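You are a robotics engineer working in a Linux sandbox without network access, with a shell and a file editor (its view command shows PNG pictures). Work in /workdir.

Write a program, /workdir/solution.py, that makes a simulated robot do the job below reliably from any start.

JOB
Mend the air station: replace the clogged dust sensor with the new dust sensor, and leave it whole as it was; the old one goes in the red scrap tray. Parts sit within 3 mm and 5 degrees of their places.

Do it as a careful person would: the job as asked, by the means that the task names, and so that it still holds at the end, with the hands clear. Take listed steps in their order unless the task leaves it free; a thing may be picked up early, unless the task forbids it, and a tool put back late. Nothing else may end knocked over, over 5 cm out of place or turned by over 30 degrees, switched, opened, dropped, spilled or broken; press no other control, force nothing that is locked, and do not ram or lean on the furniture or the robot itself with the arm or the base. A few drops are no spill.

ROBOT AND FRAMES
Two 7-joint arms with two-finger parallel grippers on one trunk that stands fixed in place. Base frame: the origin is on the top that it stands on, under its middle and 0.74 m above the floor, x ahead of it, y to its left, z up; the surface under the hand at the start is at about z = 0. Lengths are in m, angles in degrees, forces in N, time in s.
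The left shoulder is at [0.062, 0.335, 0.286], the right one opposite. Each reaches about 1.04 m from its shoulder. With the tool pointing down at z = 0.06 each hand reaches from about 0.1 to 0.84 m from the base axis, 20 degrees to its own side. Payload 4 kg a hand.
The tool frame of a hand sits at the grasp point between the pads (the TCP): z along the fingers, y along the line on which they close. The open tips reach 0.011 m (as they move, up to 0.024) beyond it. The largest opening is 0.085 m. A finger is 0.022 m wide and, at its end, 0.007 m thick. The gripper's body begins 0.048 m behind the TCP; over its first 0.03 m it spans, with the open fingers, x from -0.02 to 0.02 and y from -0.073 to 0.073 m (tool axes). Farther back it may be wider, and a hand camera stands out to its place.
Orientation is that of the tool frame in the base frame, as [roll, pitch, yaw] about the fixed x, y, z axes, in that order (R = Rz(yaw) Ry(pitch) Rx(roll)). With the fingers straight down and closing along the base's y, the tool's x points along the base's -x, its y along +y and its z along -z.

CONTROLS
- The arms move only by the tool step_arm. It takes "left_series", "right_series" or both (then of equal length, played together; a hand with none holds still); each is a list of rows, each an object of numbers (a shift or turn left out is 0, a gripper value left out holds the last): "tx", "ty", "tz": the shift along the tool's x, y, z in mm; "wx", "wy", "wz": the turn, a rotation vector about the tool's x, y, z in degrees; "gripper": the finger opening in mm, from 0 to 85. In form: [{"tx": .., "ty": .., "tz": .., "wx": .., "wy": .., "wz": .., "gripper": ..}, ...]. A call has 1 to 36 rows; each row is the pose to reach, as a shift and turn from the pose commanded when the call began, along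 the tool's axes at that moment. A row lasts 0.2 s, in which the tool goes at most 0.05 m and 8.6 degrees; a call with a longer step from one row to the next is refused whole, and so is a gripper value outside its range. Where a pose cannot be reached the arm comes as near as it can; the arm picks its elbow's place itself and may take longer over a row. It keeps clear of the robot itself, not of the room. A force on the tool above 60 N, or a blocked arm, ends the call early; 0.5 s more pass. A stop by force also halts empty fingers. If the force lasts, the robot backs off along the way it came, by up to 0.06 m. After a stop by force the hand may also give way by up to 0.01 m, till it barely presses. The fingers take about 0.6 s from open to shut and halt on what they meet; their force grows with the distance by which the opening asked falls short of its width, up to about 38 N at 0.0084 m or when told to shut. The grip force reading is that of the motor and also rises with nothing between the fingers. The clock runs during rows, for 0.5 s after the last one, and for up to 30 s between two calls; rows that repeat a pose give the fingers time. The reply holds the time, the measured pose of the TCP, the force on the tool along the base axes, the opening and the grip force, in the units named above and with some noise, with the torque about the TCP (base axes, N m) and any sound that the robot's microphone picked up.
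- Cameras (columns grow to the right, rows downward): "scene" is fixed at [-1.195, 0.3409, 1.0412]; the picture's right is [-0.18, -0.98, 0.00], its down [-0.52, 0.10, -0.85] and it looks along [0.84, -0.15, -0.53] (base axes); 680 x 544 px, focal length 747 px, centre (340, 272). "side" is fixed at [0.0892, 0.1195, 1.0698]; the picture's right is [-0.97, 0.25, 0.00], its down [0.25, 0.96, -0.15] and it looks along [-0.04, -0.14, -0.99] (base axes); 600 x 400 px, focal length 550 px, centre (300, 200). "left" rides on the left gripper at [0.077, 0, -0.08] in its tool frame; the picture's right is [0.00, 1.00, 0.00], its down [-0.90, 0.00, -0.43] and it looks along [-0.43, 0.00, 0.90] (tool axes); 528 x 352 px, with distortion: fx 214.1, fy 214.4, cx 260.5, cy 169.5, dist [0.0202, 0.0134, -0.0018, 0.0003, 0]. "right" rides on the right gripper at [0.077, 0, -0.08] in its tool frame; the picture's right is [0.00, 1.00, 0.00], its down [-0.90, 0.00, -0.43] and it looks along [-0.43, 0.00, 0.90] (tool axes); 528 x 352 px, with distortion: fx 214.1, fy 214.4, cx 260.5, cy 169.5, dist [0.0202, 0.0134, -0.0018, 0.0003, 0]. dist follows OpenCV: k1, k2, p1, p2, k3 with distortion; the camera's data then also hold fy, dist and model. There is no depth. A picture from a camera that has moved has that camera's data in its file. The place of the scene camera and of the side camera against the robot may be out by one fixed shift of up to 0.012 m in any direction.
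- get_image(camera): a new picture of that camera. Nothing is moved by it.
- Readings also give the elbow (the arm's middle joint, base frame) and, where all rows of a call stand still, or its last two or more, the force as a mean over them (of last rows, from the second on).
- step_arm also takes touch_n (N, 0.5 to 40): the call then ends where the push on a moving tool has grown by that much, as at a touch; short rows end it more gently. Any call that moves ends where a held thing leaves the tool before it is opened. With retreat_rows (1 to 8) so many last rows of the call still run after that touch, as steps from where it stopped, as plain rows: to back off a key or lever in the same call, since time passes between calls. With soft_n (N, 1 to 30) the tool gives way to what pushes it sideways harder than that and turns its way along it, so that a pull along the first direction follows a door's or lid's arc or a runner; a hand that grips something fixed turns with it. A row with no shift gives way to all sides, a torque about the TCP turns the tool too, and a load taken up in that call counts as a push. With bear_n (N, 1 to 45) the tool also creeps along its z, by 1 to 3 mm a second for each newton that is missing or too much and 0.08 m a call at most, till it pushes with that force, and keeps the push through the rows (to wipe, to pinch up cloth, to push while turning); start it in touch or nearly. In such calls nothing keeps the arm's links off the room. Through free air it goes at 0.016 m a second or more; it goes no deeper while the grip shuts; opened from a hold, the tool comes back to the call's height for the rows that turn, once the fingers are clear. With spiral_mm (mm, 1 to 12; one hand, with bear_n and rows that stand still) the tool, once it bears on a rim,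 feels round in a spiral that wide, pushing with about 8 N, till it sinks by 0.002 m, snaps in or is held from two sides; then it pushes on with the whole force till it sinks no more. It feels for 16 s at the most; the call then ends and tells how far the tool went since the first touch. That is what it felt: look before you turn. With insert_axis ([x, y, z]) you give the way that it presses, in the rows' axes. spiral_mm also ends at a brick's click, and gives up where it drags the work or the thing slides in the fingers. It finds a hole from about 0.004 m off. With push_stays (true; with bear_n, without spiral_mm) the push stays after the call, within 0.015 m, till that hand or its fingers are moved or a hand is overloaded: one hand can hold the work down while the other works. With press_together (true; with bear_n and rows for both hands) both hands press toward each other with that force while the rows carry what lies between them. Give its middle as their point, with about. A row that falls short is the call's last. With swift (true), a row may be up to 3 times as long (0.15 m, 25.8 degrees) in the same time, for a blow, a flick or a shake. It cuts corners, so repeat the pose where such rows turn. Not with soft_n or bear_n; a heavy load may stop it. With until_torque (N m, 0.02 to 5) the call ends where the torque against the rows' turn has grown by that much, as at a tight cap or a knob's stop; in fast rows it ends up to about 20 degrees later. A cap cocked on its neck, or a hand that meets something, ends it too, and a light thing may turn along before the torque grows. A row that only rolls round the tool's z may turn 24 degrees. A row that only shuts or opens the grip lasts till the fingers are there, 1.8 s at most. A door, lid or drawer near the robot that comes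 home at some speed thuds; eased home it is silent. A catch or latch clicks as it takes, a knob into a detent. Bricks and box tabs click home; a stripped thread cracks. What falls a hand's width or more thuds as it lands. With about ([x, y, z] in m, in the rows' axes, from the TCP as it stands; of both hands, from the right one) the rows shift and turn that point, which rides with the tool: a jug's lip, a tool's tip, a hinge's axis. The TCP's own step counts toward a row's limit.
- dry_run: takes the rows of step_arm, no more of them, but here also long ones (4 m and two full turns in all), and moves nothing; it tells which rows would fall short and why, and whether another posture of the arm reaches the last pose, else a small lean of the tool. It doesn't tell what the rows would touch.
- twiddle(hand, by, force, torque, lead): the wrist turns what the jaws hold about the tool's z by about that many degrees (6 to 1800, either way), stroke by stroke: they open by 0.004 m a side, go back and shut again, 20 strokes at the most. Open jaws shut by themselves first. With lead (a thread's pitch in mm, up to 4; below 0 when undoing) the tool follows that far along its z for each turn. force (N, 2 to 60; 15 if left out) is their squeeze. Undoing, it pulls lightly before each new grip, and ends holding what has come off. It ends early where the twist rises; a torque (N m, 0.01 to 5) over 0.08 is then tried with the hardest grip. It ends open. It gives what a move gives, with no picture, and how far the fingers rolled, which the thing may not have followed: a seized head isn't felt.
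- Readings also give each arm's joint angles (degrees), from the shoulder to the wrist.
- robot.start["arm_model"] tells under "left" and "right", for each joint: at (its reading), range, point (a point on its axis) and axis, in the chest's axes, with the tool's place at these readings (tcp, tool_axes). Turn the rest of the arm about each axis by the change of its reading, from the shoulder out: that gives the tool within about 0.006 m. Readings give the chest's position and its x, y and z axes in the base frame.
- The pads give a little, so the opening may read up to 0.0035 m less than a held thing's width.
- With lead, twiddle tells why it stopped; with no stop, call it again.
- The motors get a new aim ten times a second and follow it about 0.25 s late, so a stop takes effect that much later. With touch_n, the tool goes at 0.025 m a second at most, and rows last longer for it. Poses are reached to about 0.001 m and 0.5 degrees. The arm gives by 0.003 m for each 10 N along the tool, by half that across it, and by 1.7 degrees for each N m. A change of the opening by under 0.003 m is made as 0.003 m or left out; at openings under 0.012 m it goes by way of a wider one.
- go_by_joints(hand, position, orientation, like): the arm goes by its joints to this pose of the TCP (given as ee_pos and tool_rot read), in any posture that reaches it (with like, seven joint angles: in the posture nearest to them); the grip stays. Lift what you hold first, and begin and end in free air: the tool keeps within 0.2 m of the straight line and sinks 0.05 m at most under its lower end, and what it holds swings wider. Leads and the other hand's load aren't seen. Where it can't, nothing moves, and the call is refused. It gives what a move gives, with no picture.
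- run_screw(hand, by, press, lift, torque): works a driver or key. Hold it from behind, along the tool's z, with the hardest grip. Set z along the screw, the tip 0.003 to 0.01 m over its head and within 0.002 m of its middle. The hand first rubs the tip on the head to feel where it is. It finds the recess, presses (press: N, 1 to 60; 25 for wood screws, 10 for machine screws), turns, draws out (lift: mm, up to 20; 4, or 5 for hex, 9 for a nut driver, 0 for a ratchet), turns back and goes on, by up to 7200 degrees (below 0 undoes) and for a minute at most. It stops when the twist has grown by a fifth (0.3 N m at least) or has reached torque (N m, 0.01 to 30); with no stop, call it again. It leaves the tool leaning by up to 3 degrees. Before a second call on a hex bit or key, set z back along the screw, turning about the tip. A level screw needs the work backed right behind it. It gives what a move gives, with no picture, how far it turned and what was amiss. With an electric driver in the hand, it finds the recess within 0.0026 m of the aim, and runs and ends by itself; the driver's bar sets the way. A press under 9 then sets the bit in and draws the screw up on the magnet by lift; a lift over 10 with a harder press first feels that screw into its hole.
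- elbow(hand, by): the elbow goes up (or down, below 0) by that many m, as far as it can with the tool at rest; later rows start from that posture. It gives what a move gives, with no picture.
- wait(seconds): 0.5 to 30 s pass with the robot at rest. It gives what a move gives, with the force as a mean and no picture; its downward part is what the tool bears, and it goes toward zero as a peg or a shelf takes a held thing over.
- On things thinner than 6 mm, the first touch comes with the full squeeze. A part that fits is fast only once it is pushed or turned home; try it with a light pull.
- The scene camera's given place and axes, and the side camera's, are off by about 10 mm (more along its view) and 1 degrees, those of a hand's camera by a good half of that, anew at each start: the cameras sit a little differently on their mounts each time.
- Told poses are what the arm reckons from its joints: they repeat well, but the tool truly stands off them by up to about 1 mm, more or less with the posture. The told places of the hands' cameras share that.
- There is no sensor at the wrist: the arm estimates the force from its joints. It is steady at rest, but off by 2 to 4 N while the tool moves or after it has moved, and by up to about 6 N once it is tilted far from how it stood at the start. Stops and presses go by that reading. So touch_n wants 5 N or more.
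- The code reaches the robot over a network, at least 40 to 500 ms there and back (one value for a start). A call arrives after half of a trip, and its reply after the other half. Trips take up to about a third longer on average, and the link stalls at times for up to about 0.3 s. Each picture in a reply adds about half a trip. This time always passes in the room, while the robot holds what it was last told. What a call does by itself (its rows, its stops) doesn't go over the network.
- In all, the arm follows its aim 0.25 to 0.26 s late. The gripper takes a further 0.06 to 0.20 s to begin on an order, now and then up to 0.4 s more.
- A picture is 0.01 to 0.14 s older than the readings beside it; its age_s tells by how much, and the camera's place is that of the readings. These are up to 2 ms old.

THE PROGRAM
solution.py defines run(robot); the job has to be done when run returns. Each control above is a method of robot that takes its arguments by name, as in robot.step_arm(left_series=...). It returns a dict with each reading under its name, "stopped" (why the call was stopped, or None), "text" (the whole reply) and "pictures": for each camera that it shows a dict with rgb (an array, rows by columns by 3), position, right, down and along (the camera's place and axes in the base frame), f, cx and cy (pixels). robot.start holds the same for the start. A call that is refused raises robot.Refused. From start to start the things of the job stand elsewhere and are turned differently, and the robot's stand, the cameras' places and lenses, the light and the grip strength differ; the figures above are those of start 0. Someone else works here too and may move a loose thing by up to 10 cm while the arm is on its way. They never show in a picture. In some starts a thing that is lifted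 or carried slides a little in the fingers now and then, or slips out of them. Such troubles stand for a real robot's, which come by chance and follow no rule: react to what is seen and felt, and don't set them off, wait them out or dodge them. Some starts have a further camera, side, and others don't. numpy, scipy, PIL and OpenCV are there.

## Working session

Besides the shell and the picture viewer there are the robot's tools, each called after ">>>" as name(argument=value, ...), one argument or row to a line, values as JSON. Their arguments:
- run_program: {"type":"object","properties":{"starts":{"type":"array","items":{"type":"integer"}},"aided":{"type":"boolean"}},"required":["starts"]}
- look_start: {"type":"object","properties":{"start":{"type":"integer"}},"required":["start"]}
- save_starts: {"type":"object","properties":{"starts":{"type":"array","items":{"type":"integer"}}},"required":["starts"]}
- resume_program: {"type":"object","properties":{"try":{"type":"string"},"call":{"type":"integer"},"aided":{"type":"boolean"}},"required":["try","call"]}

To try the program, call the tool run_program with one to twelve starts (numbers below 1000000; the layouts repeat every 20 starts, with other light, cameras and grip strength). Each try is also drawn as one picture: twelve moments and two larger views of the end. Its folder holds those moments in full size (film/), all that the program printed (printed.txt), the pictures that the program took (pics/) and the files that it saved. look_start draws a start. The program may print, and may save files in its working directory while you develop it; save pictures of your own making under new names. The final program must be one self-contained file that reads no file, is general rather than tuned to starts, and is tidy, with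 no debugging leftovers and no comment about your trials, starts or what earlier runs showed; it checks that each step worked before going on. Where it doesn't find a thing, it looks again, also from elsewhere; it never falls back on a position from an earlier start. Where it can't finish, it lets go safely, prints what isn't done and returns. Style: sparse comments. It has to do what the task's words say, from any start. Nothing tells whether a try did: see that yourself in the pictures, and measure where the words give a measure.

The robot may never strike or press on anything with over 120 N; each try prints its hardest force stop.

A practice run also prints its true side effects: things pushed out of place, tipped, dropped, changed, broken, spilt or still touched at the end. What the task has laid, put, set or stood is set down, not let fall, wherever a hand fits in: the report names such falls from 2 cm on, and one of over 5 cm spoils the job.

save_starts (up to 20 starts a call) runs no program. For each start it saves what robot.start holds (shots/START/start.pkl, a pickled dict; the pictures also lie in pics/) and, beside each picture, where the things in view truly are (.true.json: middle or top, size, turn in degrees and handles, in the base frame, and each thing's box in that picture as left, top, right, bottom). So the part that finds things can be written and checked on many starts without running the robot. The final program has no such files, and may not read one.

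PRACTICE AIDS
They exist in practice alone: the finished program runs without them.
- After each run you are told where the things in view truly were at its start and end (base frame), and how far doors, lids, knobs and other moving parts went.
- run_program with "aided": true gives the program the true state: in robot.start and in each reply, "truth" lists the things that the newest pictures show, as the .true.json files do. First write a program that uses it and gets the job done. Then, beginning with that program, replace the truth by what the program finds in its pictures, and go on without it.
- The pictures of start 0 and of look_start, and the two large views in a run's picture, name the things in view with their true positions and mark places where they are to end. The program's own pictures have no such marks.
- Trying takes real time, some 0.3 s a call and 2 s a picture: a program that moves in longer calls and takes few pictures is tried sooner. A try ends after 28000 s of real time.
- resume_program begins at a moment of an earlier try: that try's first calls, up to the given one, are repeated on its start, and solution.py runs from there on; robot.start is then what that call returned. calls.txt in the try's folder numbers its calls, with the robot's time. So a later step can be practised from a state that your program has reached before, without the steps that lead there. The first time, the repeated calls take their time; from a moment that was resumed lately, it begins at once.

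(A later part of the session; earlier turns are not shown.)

```bash
cd /workdir; cat src/e_job.py
```

```text
# ---------------------------------------------------------------- the job

class Job:
    STEPS, TROUBLES = 120, 24
    NUDGES = ((0, 0), (0, 0), (1, 0), (-1, 0), (0, 1), (0, -1), (1, 1), (-1, -1), (1, -1), (-1, 1), (2, 0), (-2, 0))
    VANTAGES = ((.25, 0), (.12, -.15), (.12, .15), (.38, -.15), (.38, .15), (.25, -.28), (.25, .28), (.48, 0))

    def __init__(self, robot):
        self.room = Room([robot.start[hand + key] for hand in HANDS for key in ("_ee_pos", "_elbow")])
        self.arms = Arms(robot, self.room)
        self.eyes = Eyes(self.arms, self.room)
        self.calibrated = set()
        self.latched = True
        self.grasp = None
        self.failed_grasps, self.failed_holds, self.relays, self.dragged = [], [], [], []

    # -- looking

    def watch_from(self, hand, tools, target):
        """Take the hand to the handiest pose, turned like one of tools, that shows target."""
        views, effort = (np.concatenate(part) for part in zip(*(view_poses(tool, target) for tool in tools)))
        cost = effort + self.room.cost(hand, views, self.arms.shape(hand), self.arms.solids())
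        cost += 60 * self.arms.holds(hand) * (views[:, 2, 3] - views[:, 2, 3].min())
        if cost.min() > BARRED:
            return False
        self.arms.go(hand, views[cost.argmin()])
        return True

    def overlook(self, hand, target, height, turns=(-30, 0, 30), leans=(0, -12, -24)):
        toward = target[:2] - SHOULDER[hand][:2]
        heading = math.degrees(math.atan2(toward[1], toward[0]))
        tools = [frame(z=height) @ pointing_down(heading + turn, lean) for turn in turns for lean in leans]
        try:
            return self.watch_from(hand, tools, target)
        except NoWay:
            return False

    def see(self, hand, name=None):
        """Look, closely at the named thing; tell whether everything is where it was thought to be."""
        changes = self.eyes.changes
        seen = self.eyes.look(hand, [name] if name else [])
        if name and name not in seen:
            self.eyes.lose(name)
            raise Trouble(f"the {LABEL[name]} is not to be seen where it was")
        return self.eyes.changes == changes

    def survey(self):
        for hand in HANDS:
            self.eyes.look(hand, SIZE)
        for hand in HANDS:
            if self.overlook(hand, np.array([.25, 0, 0]), .24, leans=(-12,)):
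                self.eyes.look(hand, SIZE)

    def search(self, name):
        """Look for a thing round where it was last, then all over the table."""
        views = []
        if name not in self.eyes.unseen:
            last = self.room.pose[name][:3, 3]
            hands = sorted(HANDS, key=lambda hand: np.linalg.norm(self.arms.tool(hand)[:3, 3] - last))
            views = [(hand, last, height, turns) for hand in hands
                     for height, turns in ((.06, range(-90, 91, 30)), (.15, (-70, -40)), (.15, (70, 40)))]
        views += [(hand, np.array([x, y, 0]), .19, (-40, 0, 40)) for x, y in self.VANTAGES for hand in HANDS]
        for hand, target, height, turns in views:
            if self.overlook(hand, target, height, turns):
                self.arms.fingers(hand, .085)
                if name in self.eyes.look(hand, [name]):
                    return
        raise Stuck(f"the {LABEL[name]} is nowhere to be found")

    def calibrate(self, hand):
        """Learn how the hand's camera sits from views of the station from several sides."""
        for turns, height in (((-95, -75, -55), .08), ((-10, 10), .17), ((95, 75, 55), .08), ((-35, -25), .06), ((35, 25), .06)):
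            if hand in self.calibrated or self.eyes.unsure(hand) < .00105:
                break
            if self.overlook(hand, self.room.pose["base"][:3, 3], height, turns, (0, -12, 12)):
                self.see(hand, "base")
        self.calibrated.add(hand)

    # -- choosing

    def goals(self, name, destination):
        """The poses in which a thing may end on the base or in the tray."""
        anchor, pose = self.room.pose[destination], self.room.pose[name]
        if destination == "tray":
            lie = levelled(pose).T
            floor = TRAY_FLOOR - SIZE["tray"][2] / 2
            return [anchor @ frame(z=floor + half_height(name, lie), yaw=yaw) @ lie for yaw in range(0, 360, 30)]
        seats = [anchor @ frame(z=SEAT[name], yaw=yaw) for yaw in (0, 180)]
        return seats if name == "new" else seats[:1]

    def plan_goal(self, grasp, destination):
        if destination is None:
            return best_spot(self.room, grasp)
        return best_goal(self.room, grasp, self.goals(grasp.name, destination))

    def mistrust(self, grasp):
        return 5 * sum((other.hand, other.name) == (grasp.hand, grasp.name)
                       and np.linalg.norm(offset(other.tool, grasp.tool)[3:]) < .2 for other in self.failed_grasps)

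    def plan_transfer(self, name, destination):
        """The cheapest grasp that serves both for taking and for putting, as (cost, grasp)."""
        best, pose = (BARRED, None), self.room.pose[name]
        options = grasps(self.room, name, name not in self.eyes.on and (destination != "base" or tilt_of(pose) > 3))
        for grasp in options:
            grasp.cost += 1.5 * (grasp.hand not in self.calibrated) + self.mistrust(grasp)

        def at_least(grasp):
            return grasp.cost + (0 if destination else (ways_down(grasp, pose) or [(BARRED,)])[0][0])

        for grasp in sorted(options, key=at_least)[:60 if destination else 14]:
            if at_least(grasp) + .3 < best[0]:
                best = min(best, (grasp.cost + self.plan_goal(grasp, destination)[0], grasp), key=lambda option: option[0])
        return best

    # -- taking

    def reach(self, grasp):
        """Look at the thing and come down round it; tell whether all was still as the grasp was planned for."""
        arms, room, hand, name = self.arms, self.room, grasp.hand, grasp.name
        changes, self.grasp = self.eyes.changes, grasp
        self.calibrate(hand)
        if self.eyes.changes != changes:
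            return False
        arms.fingers(hand, grasp.approach)
        if self.watch_from(hand, [room.pose[name] @ grasp.tool], room.pose[name][:3, 3]) and not self.see(hand, name):
            return False
        arms.go(hand, backed(room.pose[name] @ grasp.tool, .045), 0)
        if not self.see(hand, name):
            return False
        target = room.pose[name] @ grasp.tool
        arms.straight(hand, backed(target, .034))
        if arms.feel(hand, target, .003) and arms.tool(hand)[2, 3] > target[2, 3] + .003:
            raise Trouble(f"the fingers met something above the {LABEL[name]}")
        return True

    def close_on(self, grasp):
        self.arms.fingers(grasp.hand, 0)
        if abs(self.arms.opening(grasp.hand) - grasp.width + .001) > .004:
            raise Trouble(f"the fingers did not close on the {LABEL[grasp.name]}")

    def take_up(self, grasp, destination):
        self.arms.load = Load(grasp, destination)
        self.eyes.detach(grasp.name)

    def lift(self):
        """Raise the load just clear of what it lay on."""
        arms, hand = self.arms, self.arms.load.hand
        clear = OVER_STATION if self.over_station(arms.load.name, .004) else OVER_TABLE
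        if arms.load_bottom() < clear - .012:
            arms.rise(hand, .008, .002)
        if arms.load_bottom() < clear - .002:
            arms.rise(hand, clear - arms.load_bottom(), .008)

    def over_station(self, name, margin):
        points = place(self.room.pose[name], load_spheres(name, np.eye(4))[:, :3])
        return box_distance(points, self.room.pose["base"], SIZE["base"] + [0, 0, 1]).min() < margin

    def transfer(self, name, destination):
        """Take a thing to the base, to the tray or (None) to a free spot on the table."""
        if quarter_turns(name, self.room.pose[name]) or destination == "base" and tilt_of(self.room.pose[name]) > 8:
            destination = None
        cost, grasp = self.plan_transfer(name, destination)
        if cost > 8 and destination and (grasp is None or self.relays.count(name) < 2):
            relay_cost, relay = self.plan_transfer(name, None)
            if relay_cost + 3 < cost:
                grasp, destination = relay, None
                self.relays.append(name)
        log("transfer", name, destination, round(cost, 1), grasp and (grasp.hand, grasp.width, round(180 - tilt_of(grasp.tool))))
        if grasp is None:
            self.drag(name)
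        elif self.reach(grasp):
            self.close_on(grasp)
            self.take_up(grasp, destination)

    def drag(self, name):
        """Draw a part that leaves no room for the fingers into the open, with their tips on its top."""
        arms = self.arms
        shift, ways = drags(self.room, name)
        log("drag", name, shift, ways and (ways[0].hand, ways[0].cost))
        self.dragged.append(name)
        if self.dragged.count(name) > 10:
            raise Stuck(f"found no way to take the {LABEL[name]}")
        if not ways or name in self.eyes.on:
            self.eyes.lose(name)
            raise Trouble(f"there is no room for the fingers at the {LABEL[name]}")
        way = min(ways, key=lambda way: way.cost + self.mistrust(way))
        if self.reach(way):
            arms.feel(way.hand, raised(arms.tool(way.hand), -.008), .001)
            arms.shift_up(way.hand, -.001)
            arms.follow(way.hand, line(arms.tool(way.hand), frame(*shift) @ arms.tool(way.hand), .002))
            self.room.pose[name] = frame(*shift) @ self.room.pose[name]
            self.eyes.jostle(name, 4, 4)
            arms.rise(way.hand, .06)
            arms.fingers(way.hand, .085)
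            self.grasp = None
            self.eyes.confirm(way.hand, name)

    # -- putting

    def put(self):
        """Bring the load to where it is meant to go; after two failures, to a free spot on the table."""
        load = self.arms.load
        hand, name = load.hand, load.name
        destination = load.destinations.pop() if load.destinations else None
        self.lift()
        for _ in range(5):
            cost, goal = self.plan_goal(load.grasp(), destination)
            if cost > BARRED:
                raise Trouble(f"found no way to put the {LABEL[name]} down")
            local = goal if destination is None else np.linalg.inv(self.room.pose[destination]) @ goal
            if self.hover(local, destination):
                break
        else:
            raise Trouble(f"found no steady place for the {LABEL[name]}")
        if destination == "base":
            self.seat(local)
        else:
            self.set_down(hand)
        self.let_go(destination, self.aim_at(local, destination))

    def aim_at(self, local, destination):
        return local if destination is None else self.room.pose[destination] @ local

    def tool_for(self, local, destination):
        return self.aim_at(local, destination) @ np.linalg.inv(self.arms.load.pose)

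    def hover(self, local, destination):
        """Carry the load over its goal; tell whether the goal is still good."""
        arms, load, goal = self.arms, self.arms.load, self.aim_at(local, destination)
        rise = (OVER_STATION if destination == "base" else OVER_TABLE) - goal[2, 3] + half_height(load.name, goal)
        if self.watch_from(load.hand, [raised(self.tool_for(local, destination), rise - .05)], goal[:3, 3]):
            if not self.see(load.hand, destination):
                return False
        arms.go(load.hand, raised(self.tool_for(local, destination), rise))
        return self.see(load.hand, destination if destination == "base" else None)

    def set_down(self, hand):
        """Lower the load straight down until it bears."""
        arms, name = self.arms, self.arms.load.name
        if not arms.feel(hand, raised(arms.tool(hand), .016 - arms.load_bottom()), .003):
            arms.feel(hand, raised(arms.tool(hand), -.03), .001)
        log("set down", name, round(arms.load_bottom(), 4))
        if arms.load_bottom() > .014:
            raise Trouble(f"the {LABEL[name]} met something on its way down")

    def seat(self, local):
        """Lower the load into its place on the base, trying a little to each side if it lands on a rim."""
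        arms, hand, name = self.arms, self.arms.load.hand, self.arms.load.name
        rim, play = {"hood": (.003, .0032), "bar": (.011, .002), "new": (.006, .0019)}[name]
        if not self.eyes.load_seen:
            raise Trouble(f"cannot see how the {LABEL[name]} sits in the fingers")
        for dx, dy in self.NUDGES:
            target = self.tool_for(local @ frame(.0008 * dx, .0008 * dy), "base")
            arms.straight(hand, raised(target, max(arms.tool(hand)[2, 3] - target[2, 3], rim + .005)), .002)
            if arms.tool(hand)[2, 3] < target[2, 3] + rim + .011 or not arms.feel(hand, raised(target, rim + .008), .003):
                arms.feel(hand, raised(target, -.01), .001)
            self.eyes.look_at_load()
            miss = offset(self.aim_at(local, "base"), self.room.pose[name])
            log("seat", name, dx, dy, np.round(1000 * miss[:3], 1), np.round(np.degrees(miss[3:]), 1), round(1000 * (arms.tool(hand)[2, 3] - target[2, 3]), 1), arms.lift_force(hand), self.eyes.load_seen)
            if miss[2] < play and np.linalg.norm(miss[:2]) < .003 and (name != "hood" or self.push_home(hand)):
                return
            arms.rise(hand, max(rim - miss[2], 0) + .008, .002)
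            self.lift()
            if not self.see(hand, "base"):
                break
        raise Trouble(f"the {LABEL[name]} would not go into its place")

    def push_home(self, hand):
        """Press the hood down until its catches are heard to take."""
        arms = self.arms
        arms.heard = ""
        for _ in range(8):
            if "snap" not in arms.heard and arms.lift_force(hand) < 42:
                arms.shift_up(hand, -.003)
        log("push", arms.lift_force(hand), arms.heard)
        self.latched = "snap" in arms.heard
        arms.shift_up(hand, max(arms.lift_force(hand), 0) / 3500, .002)
        return self.latched

    def let_go(self, destination, goal):
        """Open the fingers, draw back and see that the thing lies as it should."""
        arms, load = self.arms, self.arms.load
        arms.load = None
        arms.fingers(load.hand, load.grasp().release)
        if destination != "base":
            goal = frame(*(self.room.pose[load.name] - goal)[:2, 3]) @ goal
        self.eyes.attach(load.name, destination, goal)
        arms.straight(load.hand, backed(arms.tool(load.hand), .045), .01)
        self.eyes.confirm(load.hand, load.name)
        self.grasp = None

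    # -- the hood

    def open_station(self):
        """Hold the base down with one hand and pull the hood off with the other."""
        arms, room = self.arms, self.room
        plans = sorted(plan_opening(room), key=lambda plan: plan[0] + sum(
            8 * (hand == plan[1].hand and np.linalg.norm(spot - plan[2][2]) < .02) for hand, spot in self.failed_holds))
        if not plans:
            raise Stuck("found no way to get both hands to the station")
        grasp = plans[0][1]
        puller, holder = grasp.hand, OTHER[grasp.hand]
        grasp.approach = grasp.width + .012
        if not self.reach(grasp):
            return
        self.close_on(grasp)
        for cost, _, (press, opening, point, _) in (plan for plan in plans if plan[1] is grasp):
            log("open", round(cost, 1), grasp.hand, opening, point)
            self.failed_holds.append((puller, point))
            target = room.pose["base"] @ press
            ready, *_, over, _ = hold_approach(target)
            way = route(room, holder, arms.tool(holder), ready, hand_spheres(opening), room.solids(), arms.spheres(puller), .10)
            if way and cost < plans[0][0] + 10:
                break
        else:
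            raise NoWay("no free way for the holding hand")
        arms.fingers(holder, opening)
        arms.travel(holder, way)
        try:
            arms.feel(holder, over, .004)
            arms.check_arrival(holder, over)
            self.hold_down(holder, target)
            self.pull(grasp)
        finally:
            if apart(arms.tool(holder), over) < .006:
                arms.straight(holder, over)
            arms.straight(holder, ready)
        self.failed_holds.pop()
        self.take_up(grasp, None)
        arms.make_room(puller, [arms.tool(puller), raised(arms.tool(puller), .1)], .16)

    def hold_down(self, holder, target):
        arms = self.arms
        idle = arms.lift_force(holder)
        touched = arms.feel(holder, raised(target, -.012), .0012)
        log("hold", touched, round(arms.tool(holder)[2, 3] - target[2, 3], 4), arms.lift_force(holder))
        if not touched or not -.006 < arms.tool(holder)[2, 3] - target[2, 3] < .003:
            raise Trouble("the holding hand missed the base's ledge")
        for _ in range(4):
            if arms.lift_force(holder) - idle < 14:
                arms.shift_up(holder, -.004, .002)

    def pull(self, grasp):
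        """Draw the hood up a little at a time until its catches are heard to let go."""
        arms, start = self.arms, self.arms.tool(grasp.hand)
        arms.heard = ""
        for _ in range(5):
            arms.shift_up(grasp.hand, .003)
            log("pull", round(arms.tool(grasp.hand)[2, 3] - start[2, 3], 4), arms.lift_force(grasp.hand), arms.lift_force(OTHER[grasp.hand]), arms.heard)
            if "pop" in arms.heard or not self.latched:
                self.latched = False
                return
        arms.feel(grasp.hand, start, .001)
        raise Trouble("the hood did not come off")

    # -- the order of things

    def left_to_do(self):
        on = self.eyes.on
        goals = ((on.get("old") == "tray", "the clogged sensor is not in the scrap tray"),
                 (on.get("new") == "base", "the new sensor is not in its socket"),
                 (on.get("bar") == "base", "the clamp bar is not on its posts"),
                 (on.get("hood") == "base" and self.latched, "the hood is not snapped on"))
        return [words for done, words in goals if not done]

    def advance(self):
        """Do the next thing that the state of the work calls for; tell whether the job is done."""
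        eyes, on = self.eyes, self.eyes.on
        missing = [name for name in SIZE if name in eyes.missing]
        in_the_way = [name for name in SEAT if name not in on and not missing and self.over_station(name, 0)]
        if self.arms.load:
            self.put()
        elif missing:
            self.search(missing[0])
        elif not self.left_to_do():
            return self.inspect()
        elif in_the_way:
            self.transfer(in_the_way[0], "tray" if in_the_way[0] == "old" else None)
        elif "old" not in on:
            self.transfer("old", "tray")
        elif on.get("hood") == "base":
            self.open_station()
        elif on.get("new") != "base" and on.get("bar") == "base":
            self.transfer("bar", None)
        elif on["old"] == "base":
            self.transfer("old", "tray")
        else:
            self.transfer(next(name for name in ("new", "bar", "hood") if on.get(name) != "base"), "base")
        return False

    def inspect(self):
        """Look the finished work over from above, which also leaves the hands clear of it."""
        hand = self.eyes.hand
        for name in ("old", "hood"):
            target = self.room.pose[name][:3, 3]
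            for hand in (hand, OTHER[hand]):
                if self.overlook(hand, target, .12, range(-90, 91, 30)):
                    self.eyes.confirm(hand, name)
                    break
        return not self.left_to_do() and not self.eyes.missing

    def recover(self, trouble):
        """Get the hands free and see how things stand."""
        arms, eyes = self.arms, self.eyes
        if self.grasp and not isinstance(trouble, Slipped):
            self.failed_grasps.append(self.grasp)
        grasp, self.grasp = self.grasp, None
        if arms.load and arms.opening(arms.load.hand) < arms.load.width - .005:
            name, arms.load = arms.load.name, None
            eyes.lose(name)
        if arms.load:
            self.lift()
        for hand in HANDS:
            if not arms.holds(hand) and lowest_tip(arms.tool(hand), arms.opening(hand)) < .065:
                if grasp and grasp.hand == hand and arms.opening(hand) > .003:
                    arms.fingers(hand, min(max(grasp.approach, arms.opening(hand) + .004), .085))
                arms.straight(hand, backed(arms.tool(hand), .075 - lowest_tip(arms.tool(hand), arms.opening(hand))), .006)
        if grasp and not arms.load:
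            arms.fingers(grasp.hand, .085)
            eyes.look(grasp.hand, [grasp.name])

    def give_up(self):
        """Set down whatever is held, gently, and lift the hands."""
        arms = self.arms
        with contextlib.suppress(Trouble):
            if arms.load:
                arms.feel(arms.load.hand, raised(arms.tool(arms.load.hand), -arms.load_bottom() - .01), .002)
        with contextlib.suppress(Trouble):
            if arms.load:
                load, arms.load = arms.load, None
                arms.fingers(load.hand, load.grasp().release)
        for hand in HANDS:
            with contextlib.suppress(Trouble):
                if arms.tool(hand)[2, 3] < .12:
                    arms.straight(hand, backed(arms.tool(hand), .12 - arms.tool(hand)[2, 3]), .008)

    def run(self):
        step, troubles = self.survey, 0
        for _ in range(self.STEPS):
            try:
                if step():
                    print("The air station is mended.")
                    return
                step = self.advance
            except Trouble as trouble:
                print(f"Trouble: {trouble}.")
                troubles += 1
                if isinstance(trouble, Stuck) or troubles > self.TROUBLES:
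                    break
                step = functools.partial(self.recover, trouble)
        self.give_up()
        print("Not done: " + "; ".join(self.left_to_do() or ["the last look did not bear the work out"]) + ".")


def run(robot):
    Job(robot).run()
```

```bash
cd /workdir; cat src/d_arms.py; cat src/x_dev.py; cat dev/inject3.py
```

```text
# ---------------------------------------------------------------- moving

class Trouble(Exception):
    """A step did not go as planned; the job takes stock and goes on from there."""


class Slipped(Trouble):
    """The held thing has left the fingers."""


class NoWay(Trouble):
    """No free way was found, and the hand has not moved."""


class Stuck(Trouble):
    """There is nothing left to try."""


class Load:
    """A thing in a hand, with its pose in the tool frame."""

    def __init__(self, grasp, destination):
        self.hand, self.name, self.width = grasp.hand, grasp.name, grasp.width
        self.pose = np.linalg.inv(grasp.tool)
        self.destinations = [destination] * 2

    def grasp(self):
        return Grasp(self.hand, self.name, np.linalg.inv(self.pose), self.width)


class Arms:
    def __init__(self, robot, room):
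        self.robot, self.room, self.readings = robot, room, dict(robot.start)
        self.load = None
        self.heard = ""

    def call(self, control, **arguments):
        try:
            reply = getattr(self.robot, control)(**arguments)
        except self.robot.Refused as refusal:
            raise Trouble(f"{control} was refused: {refusal}") from refusal
        self.readings.update({key: value for key, value in reply.items() if key.startswith(HANDS)})
        self.heard += str(reply.get("heard") or "")
        return reply

    def tool(self, hand):
        pose = frame(*self.readings[hand + "_ee_pos"])
        pose[:3, :3] = Rotation.from_euler("xyz", self.readings[hand + "_tool_rot"], degrees=True).as_matrix()
        return pose

    def opening(self, hand):
        return float(np.clip(self.readings[hand + "_opening"], 0, .085))

    def lift_force(self, hand):
        return self.readings[hand + "_wrist_force"][2]

    def holds(self, hand):
        return self.load is not None and self.load.hand == hand

    def load_bottom(self):
        pose = self.tool(self.load.hand) @ self.load.pose
        return pose[2, 3] - half_height(self.load.name, pose)

    def shape(self, hand):
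        shape = hand_spheres(self.opening(hand))
        return np.r_[shape, load_spheres(self.load.name, self.load.pose)] if self.holds(hand) else shape

    def spheres(self, hand):
        elbow = np.array([self.readings[hand + "_elbow"]])
        centres, radii, _ = arm_spheres(hand, self.tool(hand)[None], self.shape(hand), elbow)
        return centres[0], radii

    def solids(self):
        return self.room.solids([self.load.name] if self.load else [])

    def fingers(self, hand, opening):
        self.call("step_arm", **{hand + "_series": [{"gripper": 1000 * opening}]})

    def follow(self, hand, poses, **guard):
        """Play the poses as rows; tell whether a stop cut them short."""
        while poses:
            start, rows = self.tool(hand), []
            for pose in poses[:36]:
                step = offset(start, pose)
                if np.linalg.norm(step[3:]) > 2.6:
                    break
                values = np.r_[1000 * step[:3], np.degrees(step[3:])]
                rows.append(dict(zip(("tx", "ty", "tz", "wx", "wy", "wz"), values.tolist())))
            stopped = self.call("step_arm", **{hand + "_series": rows}, **guard)["stopped"]
            if self.holds(hand):
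                self.room.pose[self.load.name] = self.tool(hand) @ self.load.pose
                if self.opening(hand) < self.load.width - .005:
                    raise Slipped(f"the {LABEL[self.load.name]} left the fingers")
            if stopped:
                return True
            poses = poses[len(rows):]
        return False

    def straight(self, hand, goal, step=.012):
        """A free move that has to arrive; a hand that was pressing needs a second go."""
        for _ in range(3):
            stopped = self.follow(hand, line(self.tool(hand), goal, step))
            if np.linalg.norm(offset(goal, self.tool(hand))[:3]) < .002 or stopped and abs(self.lift_force(hand)) > 15:
                break
        self.check_arrival(hand, goal)

    def shift_up(self, hand, height, step=.001):
        """Change the commanded height, whether or not the hand can follow."""
        self.follow(hand, line(self.tool(hand), raised(self.tool(hand), height), step))

    def arrived(self, hand, goal):
        miss = offset(goal, self.tool(hand))
        return np.linalg.norm(miss[:3]) < .005 and np.linalg.norm(miss[3:]) < .05

    def check_arrival(self, hand, goal):
        if not self.arrived(hand, goal):
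            raise Trouble(f"the {hand} hand did not get where it was sent")

    def rise(self, hand, height, step=.01):
        self.straight(hand, raised(self.tool(hand), height), step)

    def feel(self, hand, goal, step, force=7):
        """Move until the hand touches something; tell whether it did."""
        return self.follow(hand, line(self.tool(hand), goal, step), touch_n=force)

    def go(self, hand, goal, lowest=.10):
        """Travel to goal, clear of the things, the trunk and the other arm."""
        if self.holds(hand):
            lowest = self.tool(hand)[2, 3] - self.load_bottom() + OVER_TABLE - .002
        for clearance in (.03, .08, .16):
            self.make_room(hand, line(self.tool(hand), goal, .04), clearance)
            way = route(self.room, hand, self.tool(hand), goal, self.shape(hand), self.solids(),
                        self.spheres(OTHER[hand]), lowest, self.holds(hand))
            if way:
                break
        else:
            raise NoWay(f"no free way for the {hand} hand")
        self.travel(hand, way)

    def swing(self, hand, goal):
        """A short move by the joints, which also sets the elbow straight up; tell whether it was made."""
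        try:
            self.call("go_by_joints", hand=hand, position=goal[:3, 3].tolist(), like=posture(hand, goal[None])[0][0].tolist(),
                      orientation=Rotation.from_matrix(goal[:3, :3]).as_euler("xyz", degrees=True).tolist())
        except Trouble:
            return False
        return True

    def elbow_astray(self, hand):
        return np.linalg.norm(posture(hand, self.tool(hand)[None])[1][0] - self.readings[hand + "_elbow"])

    def travel(self, hand, way):
        """Follow a route in stretches, raising the elbow again where the arm lets it wander.

        Where the upper arm stands upright, rows would wind the shoulder, so an empty hand goes by the joints.
        """
        empty = not self.holds(hand)
        upright = [empty and lean < 12 and pose[2, 3] > .09 for lean, pose in zip(posture(hand, np.array(way))[0][:, 1], way)]
        done = 0
        while done < len(way):
            start, end = self.tool(hand), done + 1
            while (end < min(len(way), done + (5 if upright[done] else 14)) and upright[end] == upright[done]
                   and np.linalg.norm(offset(start, way[end])[3:]) < .6):
                end += 1
            pose = way[end - 1]
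            stopped = not (upright[done] and self.swing(hand, pose)) and self.follow(hand, way[done:end])
            if not stopped and (self.elbow_astray(hand) > .055 or not self.arrived(hand, pose)):
                if not (empty and pose[2, 3] > .09 and self.swing(hand, pose)):
                    self.call("elbow", hand=hand, by=.2)
                    stopped = not self.arrived(hand, pose) and self.follow(hand, line(self.tool(hand), pose, .02))
                log("   elbow", hand, empty, round(self.elbow_astray(hand), 3))
            if stopped or not self.arrived(hand, pose):
                self.room.balked[hand].append(self.tool(hand))
                self.follow(hand, line(self.tool(hand), start, .02))
                self.call("elbow", hand=hand, by=.2)
                raise Trouble(f"the {hand} hand was held up on its way")
            done = end

    def make_room(self, hand, poses, clearance):
        """Park the other arm if it stands within clearance of this hand's poses."""
        idle, poses = OTHER[hand], np.array(poses)
        centres, radii, _ = arm_spheres(hand, poses, hand_spheres(.085), posture(hand, poses)[1])
        swept = centres[:, radii > .015].reshape(-1, 3), np.tile(radii[radii > .015], len(poses))
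        now = arms_gap(*self.spheres(idle), *swept).min()
        if now > clearance or self.holds(idle):
            return
        spots = np.array([frame(*(SHOULDER[idle][:2] + radius * bearing), z)
                          @ pointing_down(math.degrees(math.atan2(bearing[1], bearing[0])) + turn)
                          for bearing in self.room.BEARINGS for radius in (.25, .29, .33, .38) for z in (.18, .25, .34)
                          for turn in (-50, 0, 50)])
        shape, busy = self.shape(idle), self.spheres(hand)
        cost = self.room.cost(idle, spots, shape, [], busy)
        spots, cost = spots[cost < BARRED], cost[cost < BARRED]
        centres, radii, _ = arm_spheres(idle, spots, shape, posture(idle, spots)[1])
        gap = arms_gap(centres[:, radii > .015], radii[radii > .015], *swept).min(1)
        cost += 12 * np.clip(1 - gap / .16, 0, None) ** 2 + 2 * np.linalg.norm(spots[:, :3, 3] - self.tool(idle)[:3, 3], axis=1)
        cost += 4 * (spots[:, 0, 3] < .04)
        for i in [i for i in np.argsort(cost) if gap[i] > now + .01][:5]:
            way = route(self.room, idle, self.tool(idle), spots[i], shape, self.solids(), busy, .14)
            if way:
                self.travel(idle, way)
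                return


import pickle, time, traceback, sys
np.set_printoptions(suppress=True, linewidth=200, legacy='1.25')
def log(*a):
    with open('log.txt','a') as f: print(*a,file=f)
_print=print
def print(*a,**k):
    _print(*a,**k)
    if 'file' not in k: log('##',*a)
TN={'air station base':'base','air station hood':'hood','clamp bar':'bar','clogged dust sensor':'old','new dust sensor':'new','scrap tray':'tray'}
_call=Arms.call
def _traced(s,control,**kw):
    rep=_call(s,control,**kw)
    s.count=getattr(s,'count',0)+1; s.last=rep
    h=kw.get('hand') or kw.get('camera') or ('left' if 'left_series' in kw else 'right')
    with open('trace.txt','a') as f:
        if control=='get_image': print(s.count,'image',h,file=f)
        else:
            rows=kw.get(h+'_series')
            extra=[l[:260] for l in rep['text'].split('\n') if not l.startswith(('left_','right_','time','chest')) and 'allow a turn' not in l]
            fr=sys._getframe(1); names=[]
            while fr and len(names)<5: names.append(fr.f_code.co_name); fr=fr.f_back
            print(s.count,rep.get('time'),'<'.join(n for n in names if n not in('follow','call')),h,rows and len(rows),rep[h+'_ee_pos'],rep[h+'_tool_rot'],'F',rep[h+'_wrist_force'],'op',rep[h+'_opening'],rep[h+'_gripper_force'],'oF',rep[OTHER[h]+'_wrist_force'],extra or '',file=f)
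    return rep
Arms.call=_traced
_snap=Eyes.snap
def _snapped(s,hand):
    s.n=getattr(s,'n',0)+1
    pose,on,doubt,mount,missing=dict(s.room.pose),dict(s.on),s.doubt.copy(),dict(s.mount),set(s.missing)
    _snap(s,hand); rep=s.arms.last; L=s.arms.load; s.truth={}; s.notes=[]
    fr=sys._getframe(1); names=[]
    while fr and len(names)<4: names.append(fr.f_code.co_name); fr=fr.f_back
    s.tag='<'.join(n for n in names if n not in('look','_looked','see','_look_at_load'))
    for t in rep.get('truth') or []:
        if t['name'] in TN: s.truth[TN[t['name']]]=t
    pickle.dump(dict(pic=rep['pictures'][hand],hand=hand,tag=s.tag,readings={k:v for k,v in s.arms.readings.items() if k!='pictures'},truth=rep.get('truth'),pose=pose,on=on,doubt=doubt,mount=mount,missing=missing,
        load=L and (L.hand,L.name,L.width,L.pose)),open('p%02d.pkl'%s.n,'wb'))
Eyes.snap=_snapped
_absorb=Eyes.absorb
def _absorbed(s,n,f):
    s.notes.append('%s s%.2f v%.2f c%.2f x%.0f'%(n,f.support,f.share,f.colour,s.surprise(n,f)[2])); _absorb(s,n,f)
Eyes.absorb=_absorbed
def _report(s,names,extra=''):
    o='  p%d c%d %s %s | '%(s.n,s.arms.count,s.hand[0],s.tag)+'; '.join(s.notes)
    for n in dict.fromkeys(names+([s.arms.load.name] if s.arms.load else [])):
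        if n in s.truth:
            t=s.truth[n]; p=s.room.pose[n]; e=p[:3,3]-t['centre']+[0,0,.018*(n=='base')]
            o+=' |%s %s %.1f t%s'%(n,np.round(1000*e,1),wrap(yaw_of(p)-t['yaw'],180),t.get('tilt'))
    log(o,'u%.1f'%(1000*s.unsure(s.hand)),extra,s.missing or '')
_look=Eyes.look
def _looked(s,hand,wanted=()):
    c=s.changes; t=time.process_time(); r=_look(s,hand,wanted); t=time.process_time()-t
    _report(s,list(wanted)[:1],('CHANGE ' if s.changes!=c else '')+('%.1fs'%t if t>1 else '')); return r
Eyes.look=_looked
_lal=Eyes.look_at_load
def _look_at_load(s): _lal(s); _report(s,[])
Eyes.look_at_load=_look_at_load
def run(robot):
    try: Job(robot).run()
    except Exception: traceback.print_exc(file=sys.stdout)

_travel=Arms.travel
def _dropping(s,hand,way):
    if not hasattr(s,'plan'):
        s.dice=np.random.default_rng(int(1e6*abs(sum(s.robot.start['pictures']['scene']['position']))))
        keys=[('hood',None),('bar',None),('old','tray'),('new','base'),('bar','base'),('hood','base')]
        s.plan={keys[0],keys[5]}; log('## plan',s.plan,s.robot.start['pictures']['scene']['position'])
    key=s.holds(hand) and bool(s.load.destinations) and (s.load.name,s.load.destinations[0])
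    if key in s.plan and len(way)>5:
        s.plan.discard(key)
        low=[i for i,t in enumerate(way) if any(box_distance((t@s.load.pose)[None,:3,3],s.room.pose[n],SIZE[n]+[0,0,1]).min()<.012 for n in SIZE if n!=s.load.name)]
        k=s.dice.choice(low) if low and True else s.dice.integers(len(way))
        _travel(s,hand,way[:k+1])
        log('## DROP',key,np.round(s.room.pose[s.load.name][:3,3],3))
        s.fingers(hand,min(s.load.width+.02,.085)); s.fingers(hand,0)
        raise Slipped('injected')
    _travel(s,hand,way)
Arms.travel=_dropping
```

```bash
cd /workdir; ls runs/031_start705 | head -30; sed -n 40,75p runs/031_start705/trace.txt | cut -c1-330; sed -n 40,70p runs/031_start705/calls.txt | cut -c1-200
```

```text
calls.txt
film
film.png
log.txt
p01.pkl
p02.pkl
p03.pkl
p04.pkl
p05.pkl
p06.pkl
p07.pkl
p08.pkl
p09.pkl
p10.pkl
p11.pkl
p12.pkl
p13.pkl
p14.pkl
p15.pkl
p16.pkl
p17.pkl
p18.pkl
p19.pkl
p20.pkl
p21.pkl
p22.pkl
p23.pkl
p24.pkl
p25.pkl
p26.pkl
40 74.0 travel<_dropping<go<watch_from right 4 [0.2372, 0.1276, 0.1003] [179.9, 20.1, -163.7] F [-0.8, 0.5, 0.1] op 0.0692 0.0 oF [0.8, -1.0, 0.6] 
41 image right
42 75.6 travel<_dropping<go<reach right 3 [0.2039, 0.1169, 0.096] [-180.0, 20.1, -163.7] F [-0.7, 1.0, 0.1] op 0.0692 0.0 oF [0.8, -1.0, 0.7] 
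43 image right
44 76.8 straight<reach<open_station<advance right 1 [0.2046, 0.1174, 0.084] [-180.0, 20.0, -163.8] F [-0.8, 1.0, -0.8] op 0.0692 0.1 oF [0.7, -0.9, 0.7] 
45 79.9 feel<reach<open_station<advance right 12 [0.2035, 0.1173, 0.05] [-180.0, 20.0, -163.2] F [-1.1, 2.0, 0.5] op 0.0692 0.1 oF [0.7, -1.0, 0.7] 
46 81.6 fingers<close_on<open_station<advance<run right 1 [0.203, 0.1176, 0.0507] [-179.8, 19.9, -163.3] F [-1.8, 0.5, 0.3] op 0.0566 42.5 oF [1.0, -1.0, 0.6] 
47 82.8 fingers<open_station<advance<run<run left 1 [0.4263, 0.2315, 0.2497] [-179.9, 0.0, -65.1] F [0.9, -0.9, 0.7] op 0.0684 0.1 oF [-2.3, 0.5, 0.4] 
48 84.6 travel<_dropping<open_station<advance left 6 [0.376, 0.1982, 0.1952] [-179.8, 10.4, -34.6] F [-0.7, -0.4, 2.5] op 0.0684 0.0 oF [-2.6, 0.5, 0.4] 
49 86.4 travel<_dropping<open_station<advance left 6 [0.3237, 0.1657, 0.1406] [-179.9, 21.0, -4.0] F [-0.1, -0.6, -0.2] op 0.0684 0.1 oF [-2.4, 0.6, 0.4] 
50 88.0 travel<_dropping<open_station<advance left 5 [0.2906, 0.1426, 0.1042] [-179.9, 28.1, 16.2] F [0.0, -0.8, 3.4] op 0.0684 0.0 oF [-2.4, 0.6, 0.4] 
51 92.5 feel<open_station<advance<run left 19 [0.2564, 0.1321, 0.0391] [-179.9, 28.2, 16.7] F [-1.3, 0.5, 2.1] op 0.0684 0.0 oF [-2.3, 0.5, 0.3] 
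52 95.1 feel<hold_down<open_station<advance left 16 [0.257, 0.132, 0.0322] [-179.9, 28.1, 16.7] F [0.0, 1.0, 3.3] op 0.0684 0.1 oF [-2.1, 0.3, 0.6] ["stopped in row 10 (left hand): the force on the tool changed by as much as was asked; the commanded pose now lies on the row's line, as far along as the tool got"]
53 96.1 shift_up<hold_down<open_station<advance left 2 [0.2569, 0.1318, 0.0319] [-179.9, 28.1, 16.6] F [-0.9, 0.8, 12.4] op 0.0692 2.4 oF [-1.4, 0.4, 0.7] 
54 97.6 shift_up<hold_down<open_station<advance left 2 [0.2569, 0.1316, 0.0308] [-179.9, 27.6, 16.4] F [0.3, 1.1, 21.2] op 0.0707 8.8 oF [-1.0, 1.2, 0.7] ['heard: pop']
55 99.0 shift_up<pull<open_station<advance right 4 [0.2031, 0.1179, 0.053] [-179.8, 19.8, -163.3] F [-0.4, 0.7, -0.4] op 0.0566 42.1 oF [0.2, 2.6, 24.2] 
56 100.4 shift_up<pull<open_station<advance right 4 [0.2031, 0.1179, 0.0566] [-179.8, 19.8, -163.3] F [-1.0, 0.2, 0.4] op 0.0566 42.6 oF [0.3, 2.8, 24.0] 
57 101.8 shift_up<pull<open_station<advance right 4 [0.2031, 0.118, 0.0596] [-179.8, 19.8, -163.3] F [0.2, 0.7, -0.7] op 0.0566 42.9 oF [0.0, 3.2, 24.2] 
58 103.2 shift_up<pull<open_station<advance right 4 [0.203, 0.1179, 0.0623] [-179.8, 19.8, -163.3] F [0.4, 0.4, 0.2] op 0.0566 42.3 oF [0.6, 3.1, 24.0] 
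59 104.4 shift_up<pull<open_station<advance right 3 [0.2025, 0.1179, 0.0659] [-179.8, 19.8, -163.3] F [-0.8, -1.1, -0.5] op 0.0566 42.5 oF [0.4, 2.8, 24.0] 
60 108.2 feel<pull<open_station<advance right 16 [0.2034, 0.1175, 0.0518] [-179.8, 19.9, -163.3] F [-1.2, 0.5, 2.6] op 0.0566 42.6 oF [0.4, 2.7, 23.9] 
61 109.0 straight<open_station<advance<run left 1 [0.2574, 0.1323, 0.0325] [180.0, 28.1, 16.4] F [-0.3, 1.2, 7.6] op 0.0654 1.2 oF [-0.8, 0.5, 2.9] 
62 110.5 straight<open_station<advance<run left 1 [0.2549, 0.1333, 0.0357] [179.7, 28.2, 16.3] F [0.4, 1.5, 2.0] op 0.0688 0.2 oF [-1.1, 0.7, 0.8] ['stopped in row 1 (left hand): the held thing left the tool; the commanded pose is now the measured one']
63 111.3 straight<open_station<advance<run left 1 [0.2562, 0.1328, 0.0384] [179.7, 28.2, 16.3] F [-0.1, 1.4, 2.1] op 0.0688 0.0 oF [-1.1, 0.2, 0.7] 
64 113.3 straight<open_station<advance<run left 7 [0.2904, 0.1435, 0.1053] [-179.8, 27.7, 16.5] F [-1.0, -1.4, 0.7] op 0.0688 0.1 oF [-1.4, 0.2, 0.5] 
65 114.5 fingers<recover<run<run<<module> right 1 [0.2033, 0.1175, 0.0519] [-179.8, 19.8, -163.3] F [-1.1, 0.4, 0.2] op 0.0688 0.0 oF [-1.0, -1.1, 0.7] 
66 116.7 straight<recover<run<run right 8 [0.2033, 0.1181, 0.0947] [-179.8, 19.9, -163.3] F [0.5, 1.0, -0.3] op 0.0688 0.1 oF [-1.1, -1.3, 0.9] 
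67 117.9 fingers<recover<run<run<<module> right 1 [0.2033, 0.1172, 0.0947] [-179.8, 19.9, -163.3] F [0.4, 0.8, 0.3] op 0.0847 0.1 oF [-1.2, -1.2, 0.7] 
68 image right
69 132.3 travel<_dropping<make_room<go right 9 [0.2167, 0.0577, 0.1484] [-179.9, 16.2, 165.6] F [-0.3, 1.5, -0.4] op 0.0847 0.1 oF [-1.1, -1.3, 1.0] 
70 134.0 travel<_dropping<make_room<go right 5 [0.231, -0.0021, 0.154] [-179.8, 12.5, 135.2] F [-1.3, 1.5, 0.2] op 0.0847 0.0 oF [-1.3, -1.4, 0.6] 
71 135.6 travel<_dropping<make_room<go right 5 [0.2438, -0.0616, 0.1625] [179.9, 8.7, 103.9] F [-1.0, 2.2, -1.1] op 0.0847 0.1 oF [-1.3, -1.3, 0.7] 
72 137.2 travel<_dropping<make_room<go right 5 [0.2574, -0.1214, 0.1698] [-179.7, 5.4, 73.2] F [-1.9, 1.1, -0.5] op 0.0847 0.1 oF [-1.2, -1.2, 0.9] 
73 138.9 swing<travel<_dropping<make_room<go right None [0.2708, -0.181, 0.1768] [-179.8, 1.4, 42.5] F [-1.8, 1.0, -1.6] op 0.0847 0.0 oF [-1.2, -1.2, 0.9] 
74 140.1 swing<travel<_dropping<make_room<go right None [0.2763, -0.2055, 0.1798] [-179.8, -0.2, 29.9] F [0.0, 0.8, 0.2] op 0.0847 0.0 oF [-1.2, -1.3, 0.8] 
75 141.7 travel<_dropping<go<watch_from left 5 [0.2722, 0.1392, 0.1108] [-179.7, 23.9, -13.7] F [-1.6, -0.5, 0.6] op 0.0688 0.0 oF [-0.5, 1.4, 0.2] 
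40 74.0 s step_arm
41 74.1 s get_image
42 75.6 s step_arm
43 75.7 s get_image
44 76.8 s step_arm
45 79.9 s step_arm
46 81.6 s step_arm
47 82.8 s step_arm
48 84.6 s step_arm
49 86.4 s step_arm
50 88.0 s step_arm
51 92.5 s step_arm
52 95.1 s step_arm
53 96.1 s step_arm
54 97.6 s step_arm
55 99.0 s step_arm
56 100.4 s step_arm
57 101.8 s step_arm
58 103.2 s step_arm
59 104.4 s step_arm
60 108.2 s step_arm
61 109.0 s step_arm
62 110.5 s step_arm
63 111.3 s step_arm
64 113.3 s step_arm
65 114.5 s step_arm
66 116.7 s step_arm
67 117.9 s step_arm
68 118.0 s get_image
69 132.3 s step_arm
70 134.0 s step_arm
```

```bash
cd /workdir; grep -h "heard" runs/*/trace.txt | sed -E "s/^[0-9]+ [0-9.]+ ([a-z_]+<[a-z_]+)[^ ]* .*heard: ([^']*)'.*/\1 \2/" | sort | uniq -c | sort -rn | head -40
```

```text
     63 shift_up<pull pop
     59 shift_up<push_home snap
      6 shift_up<open_station pop
      3 open_station<run pop
      1 swing<travel thud
      1 shift_up<hold_down pop
```

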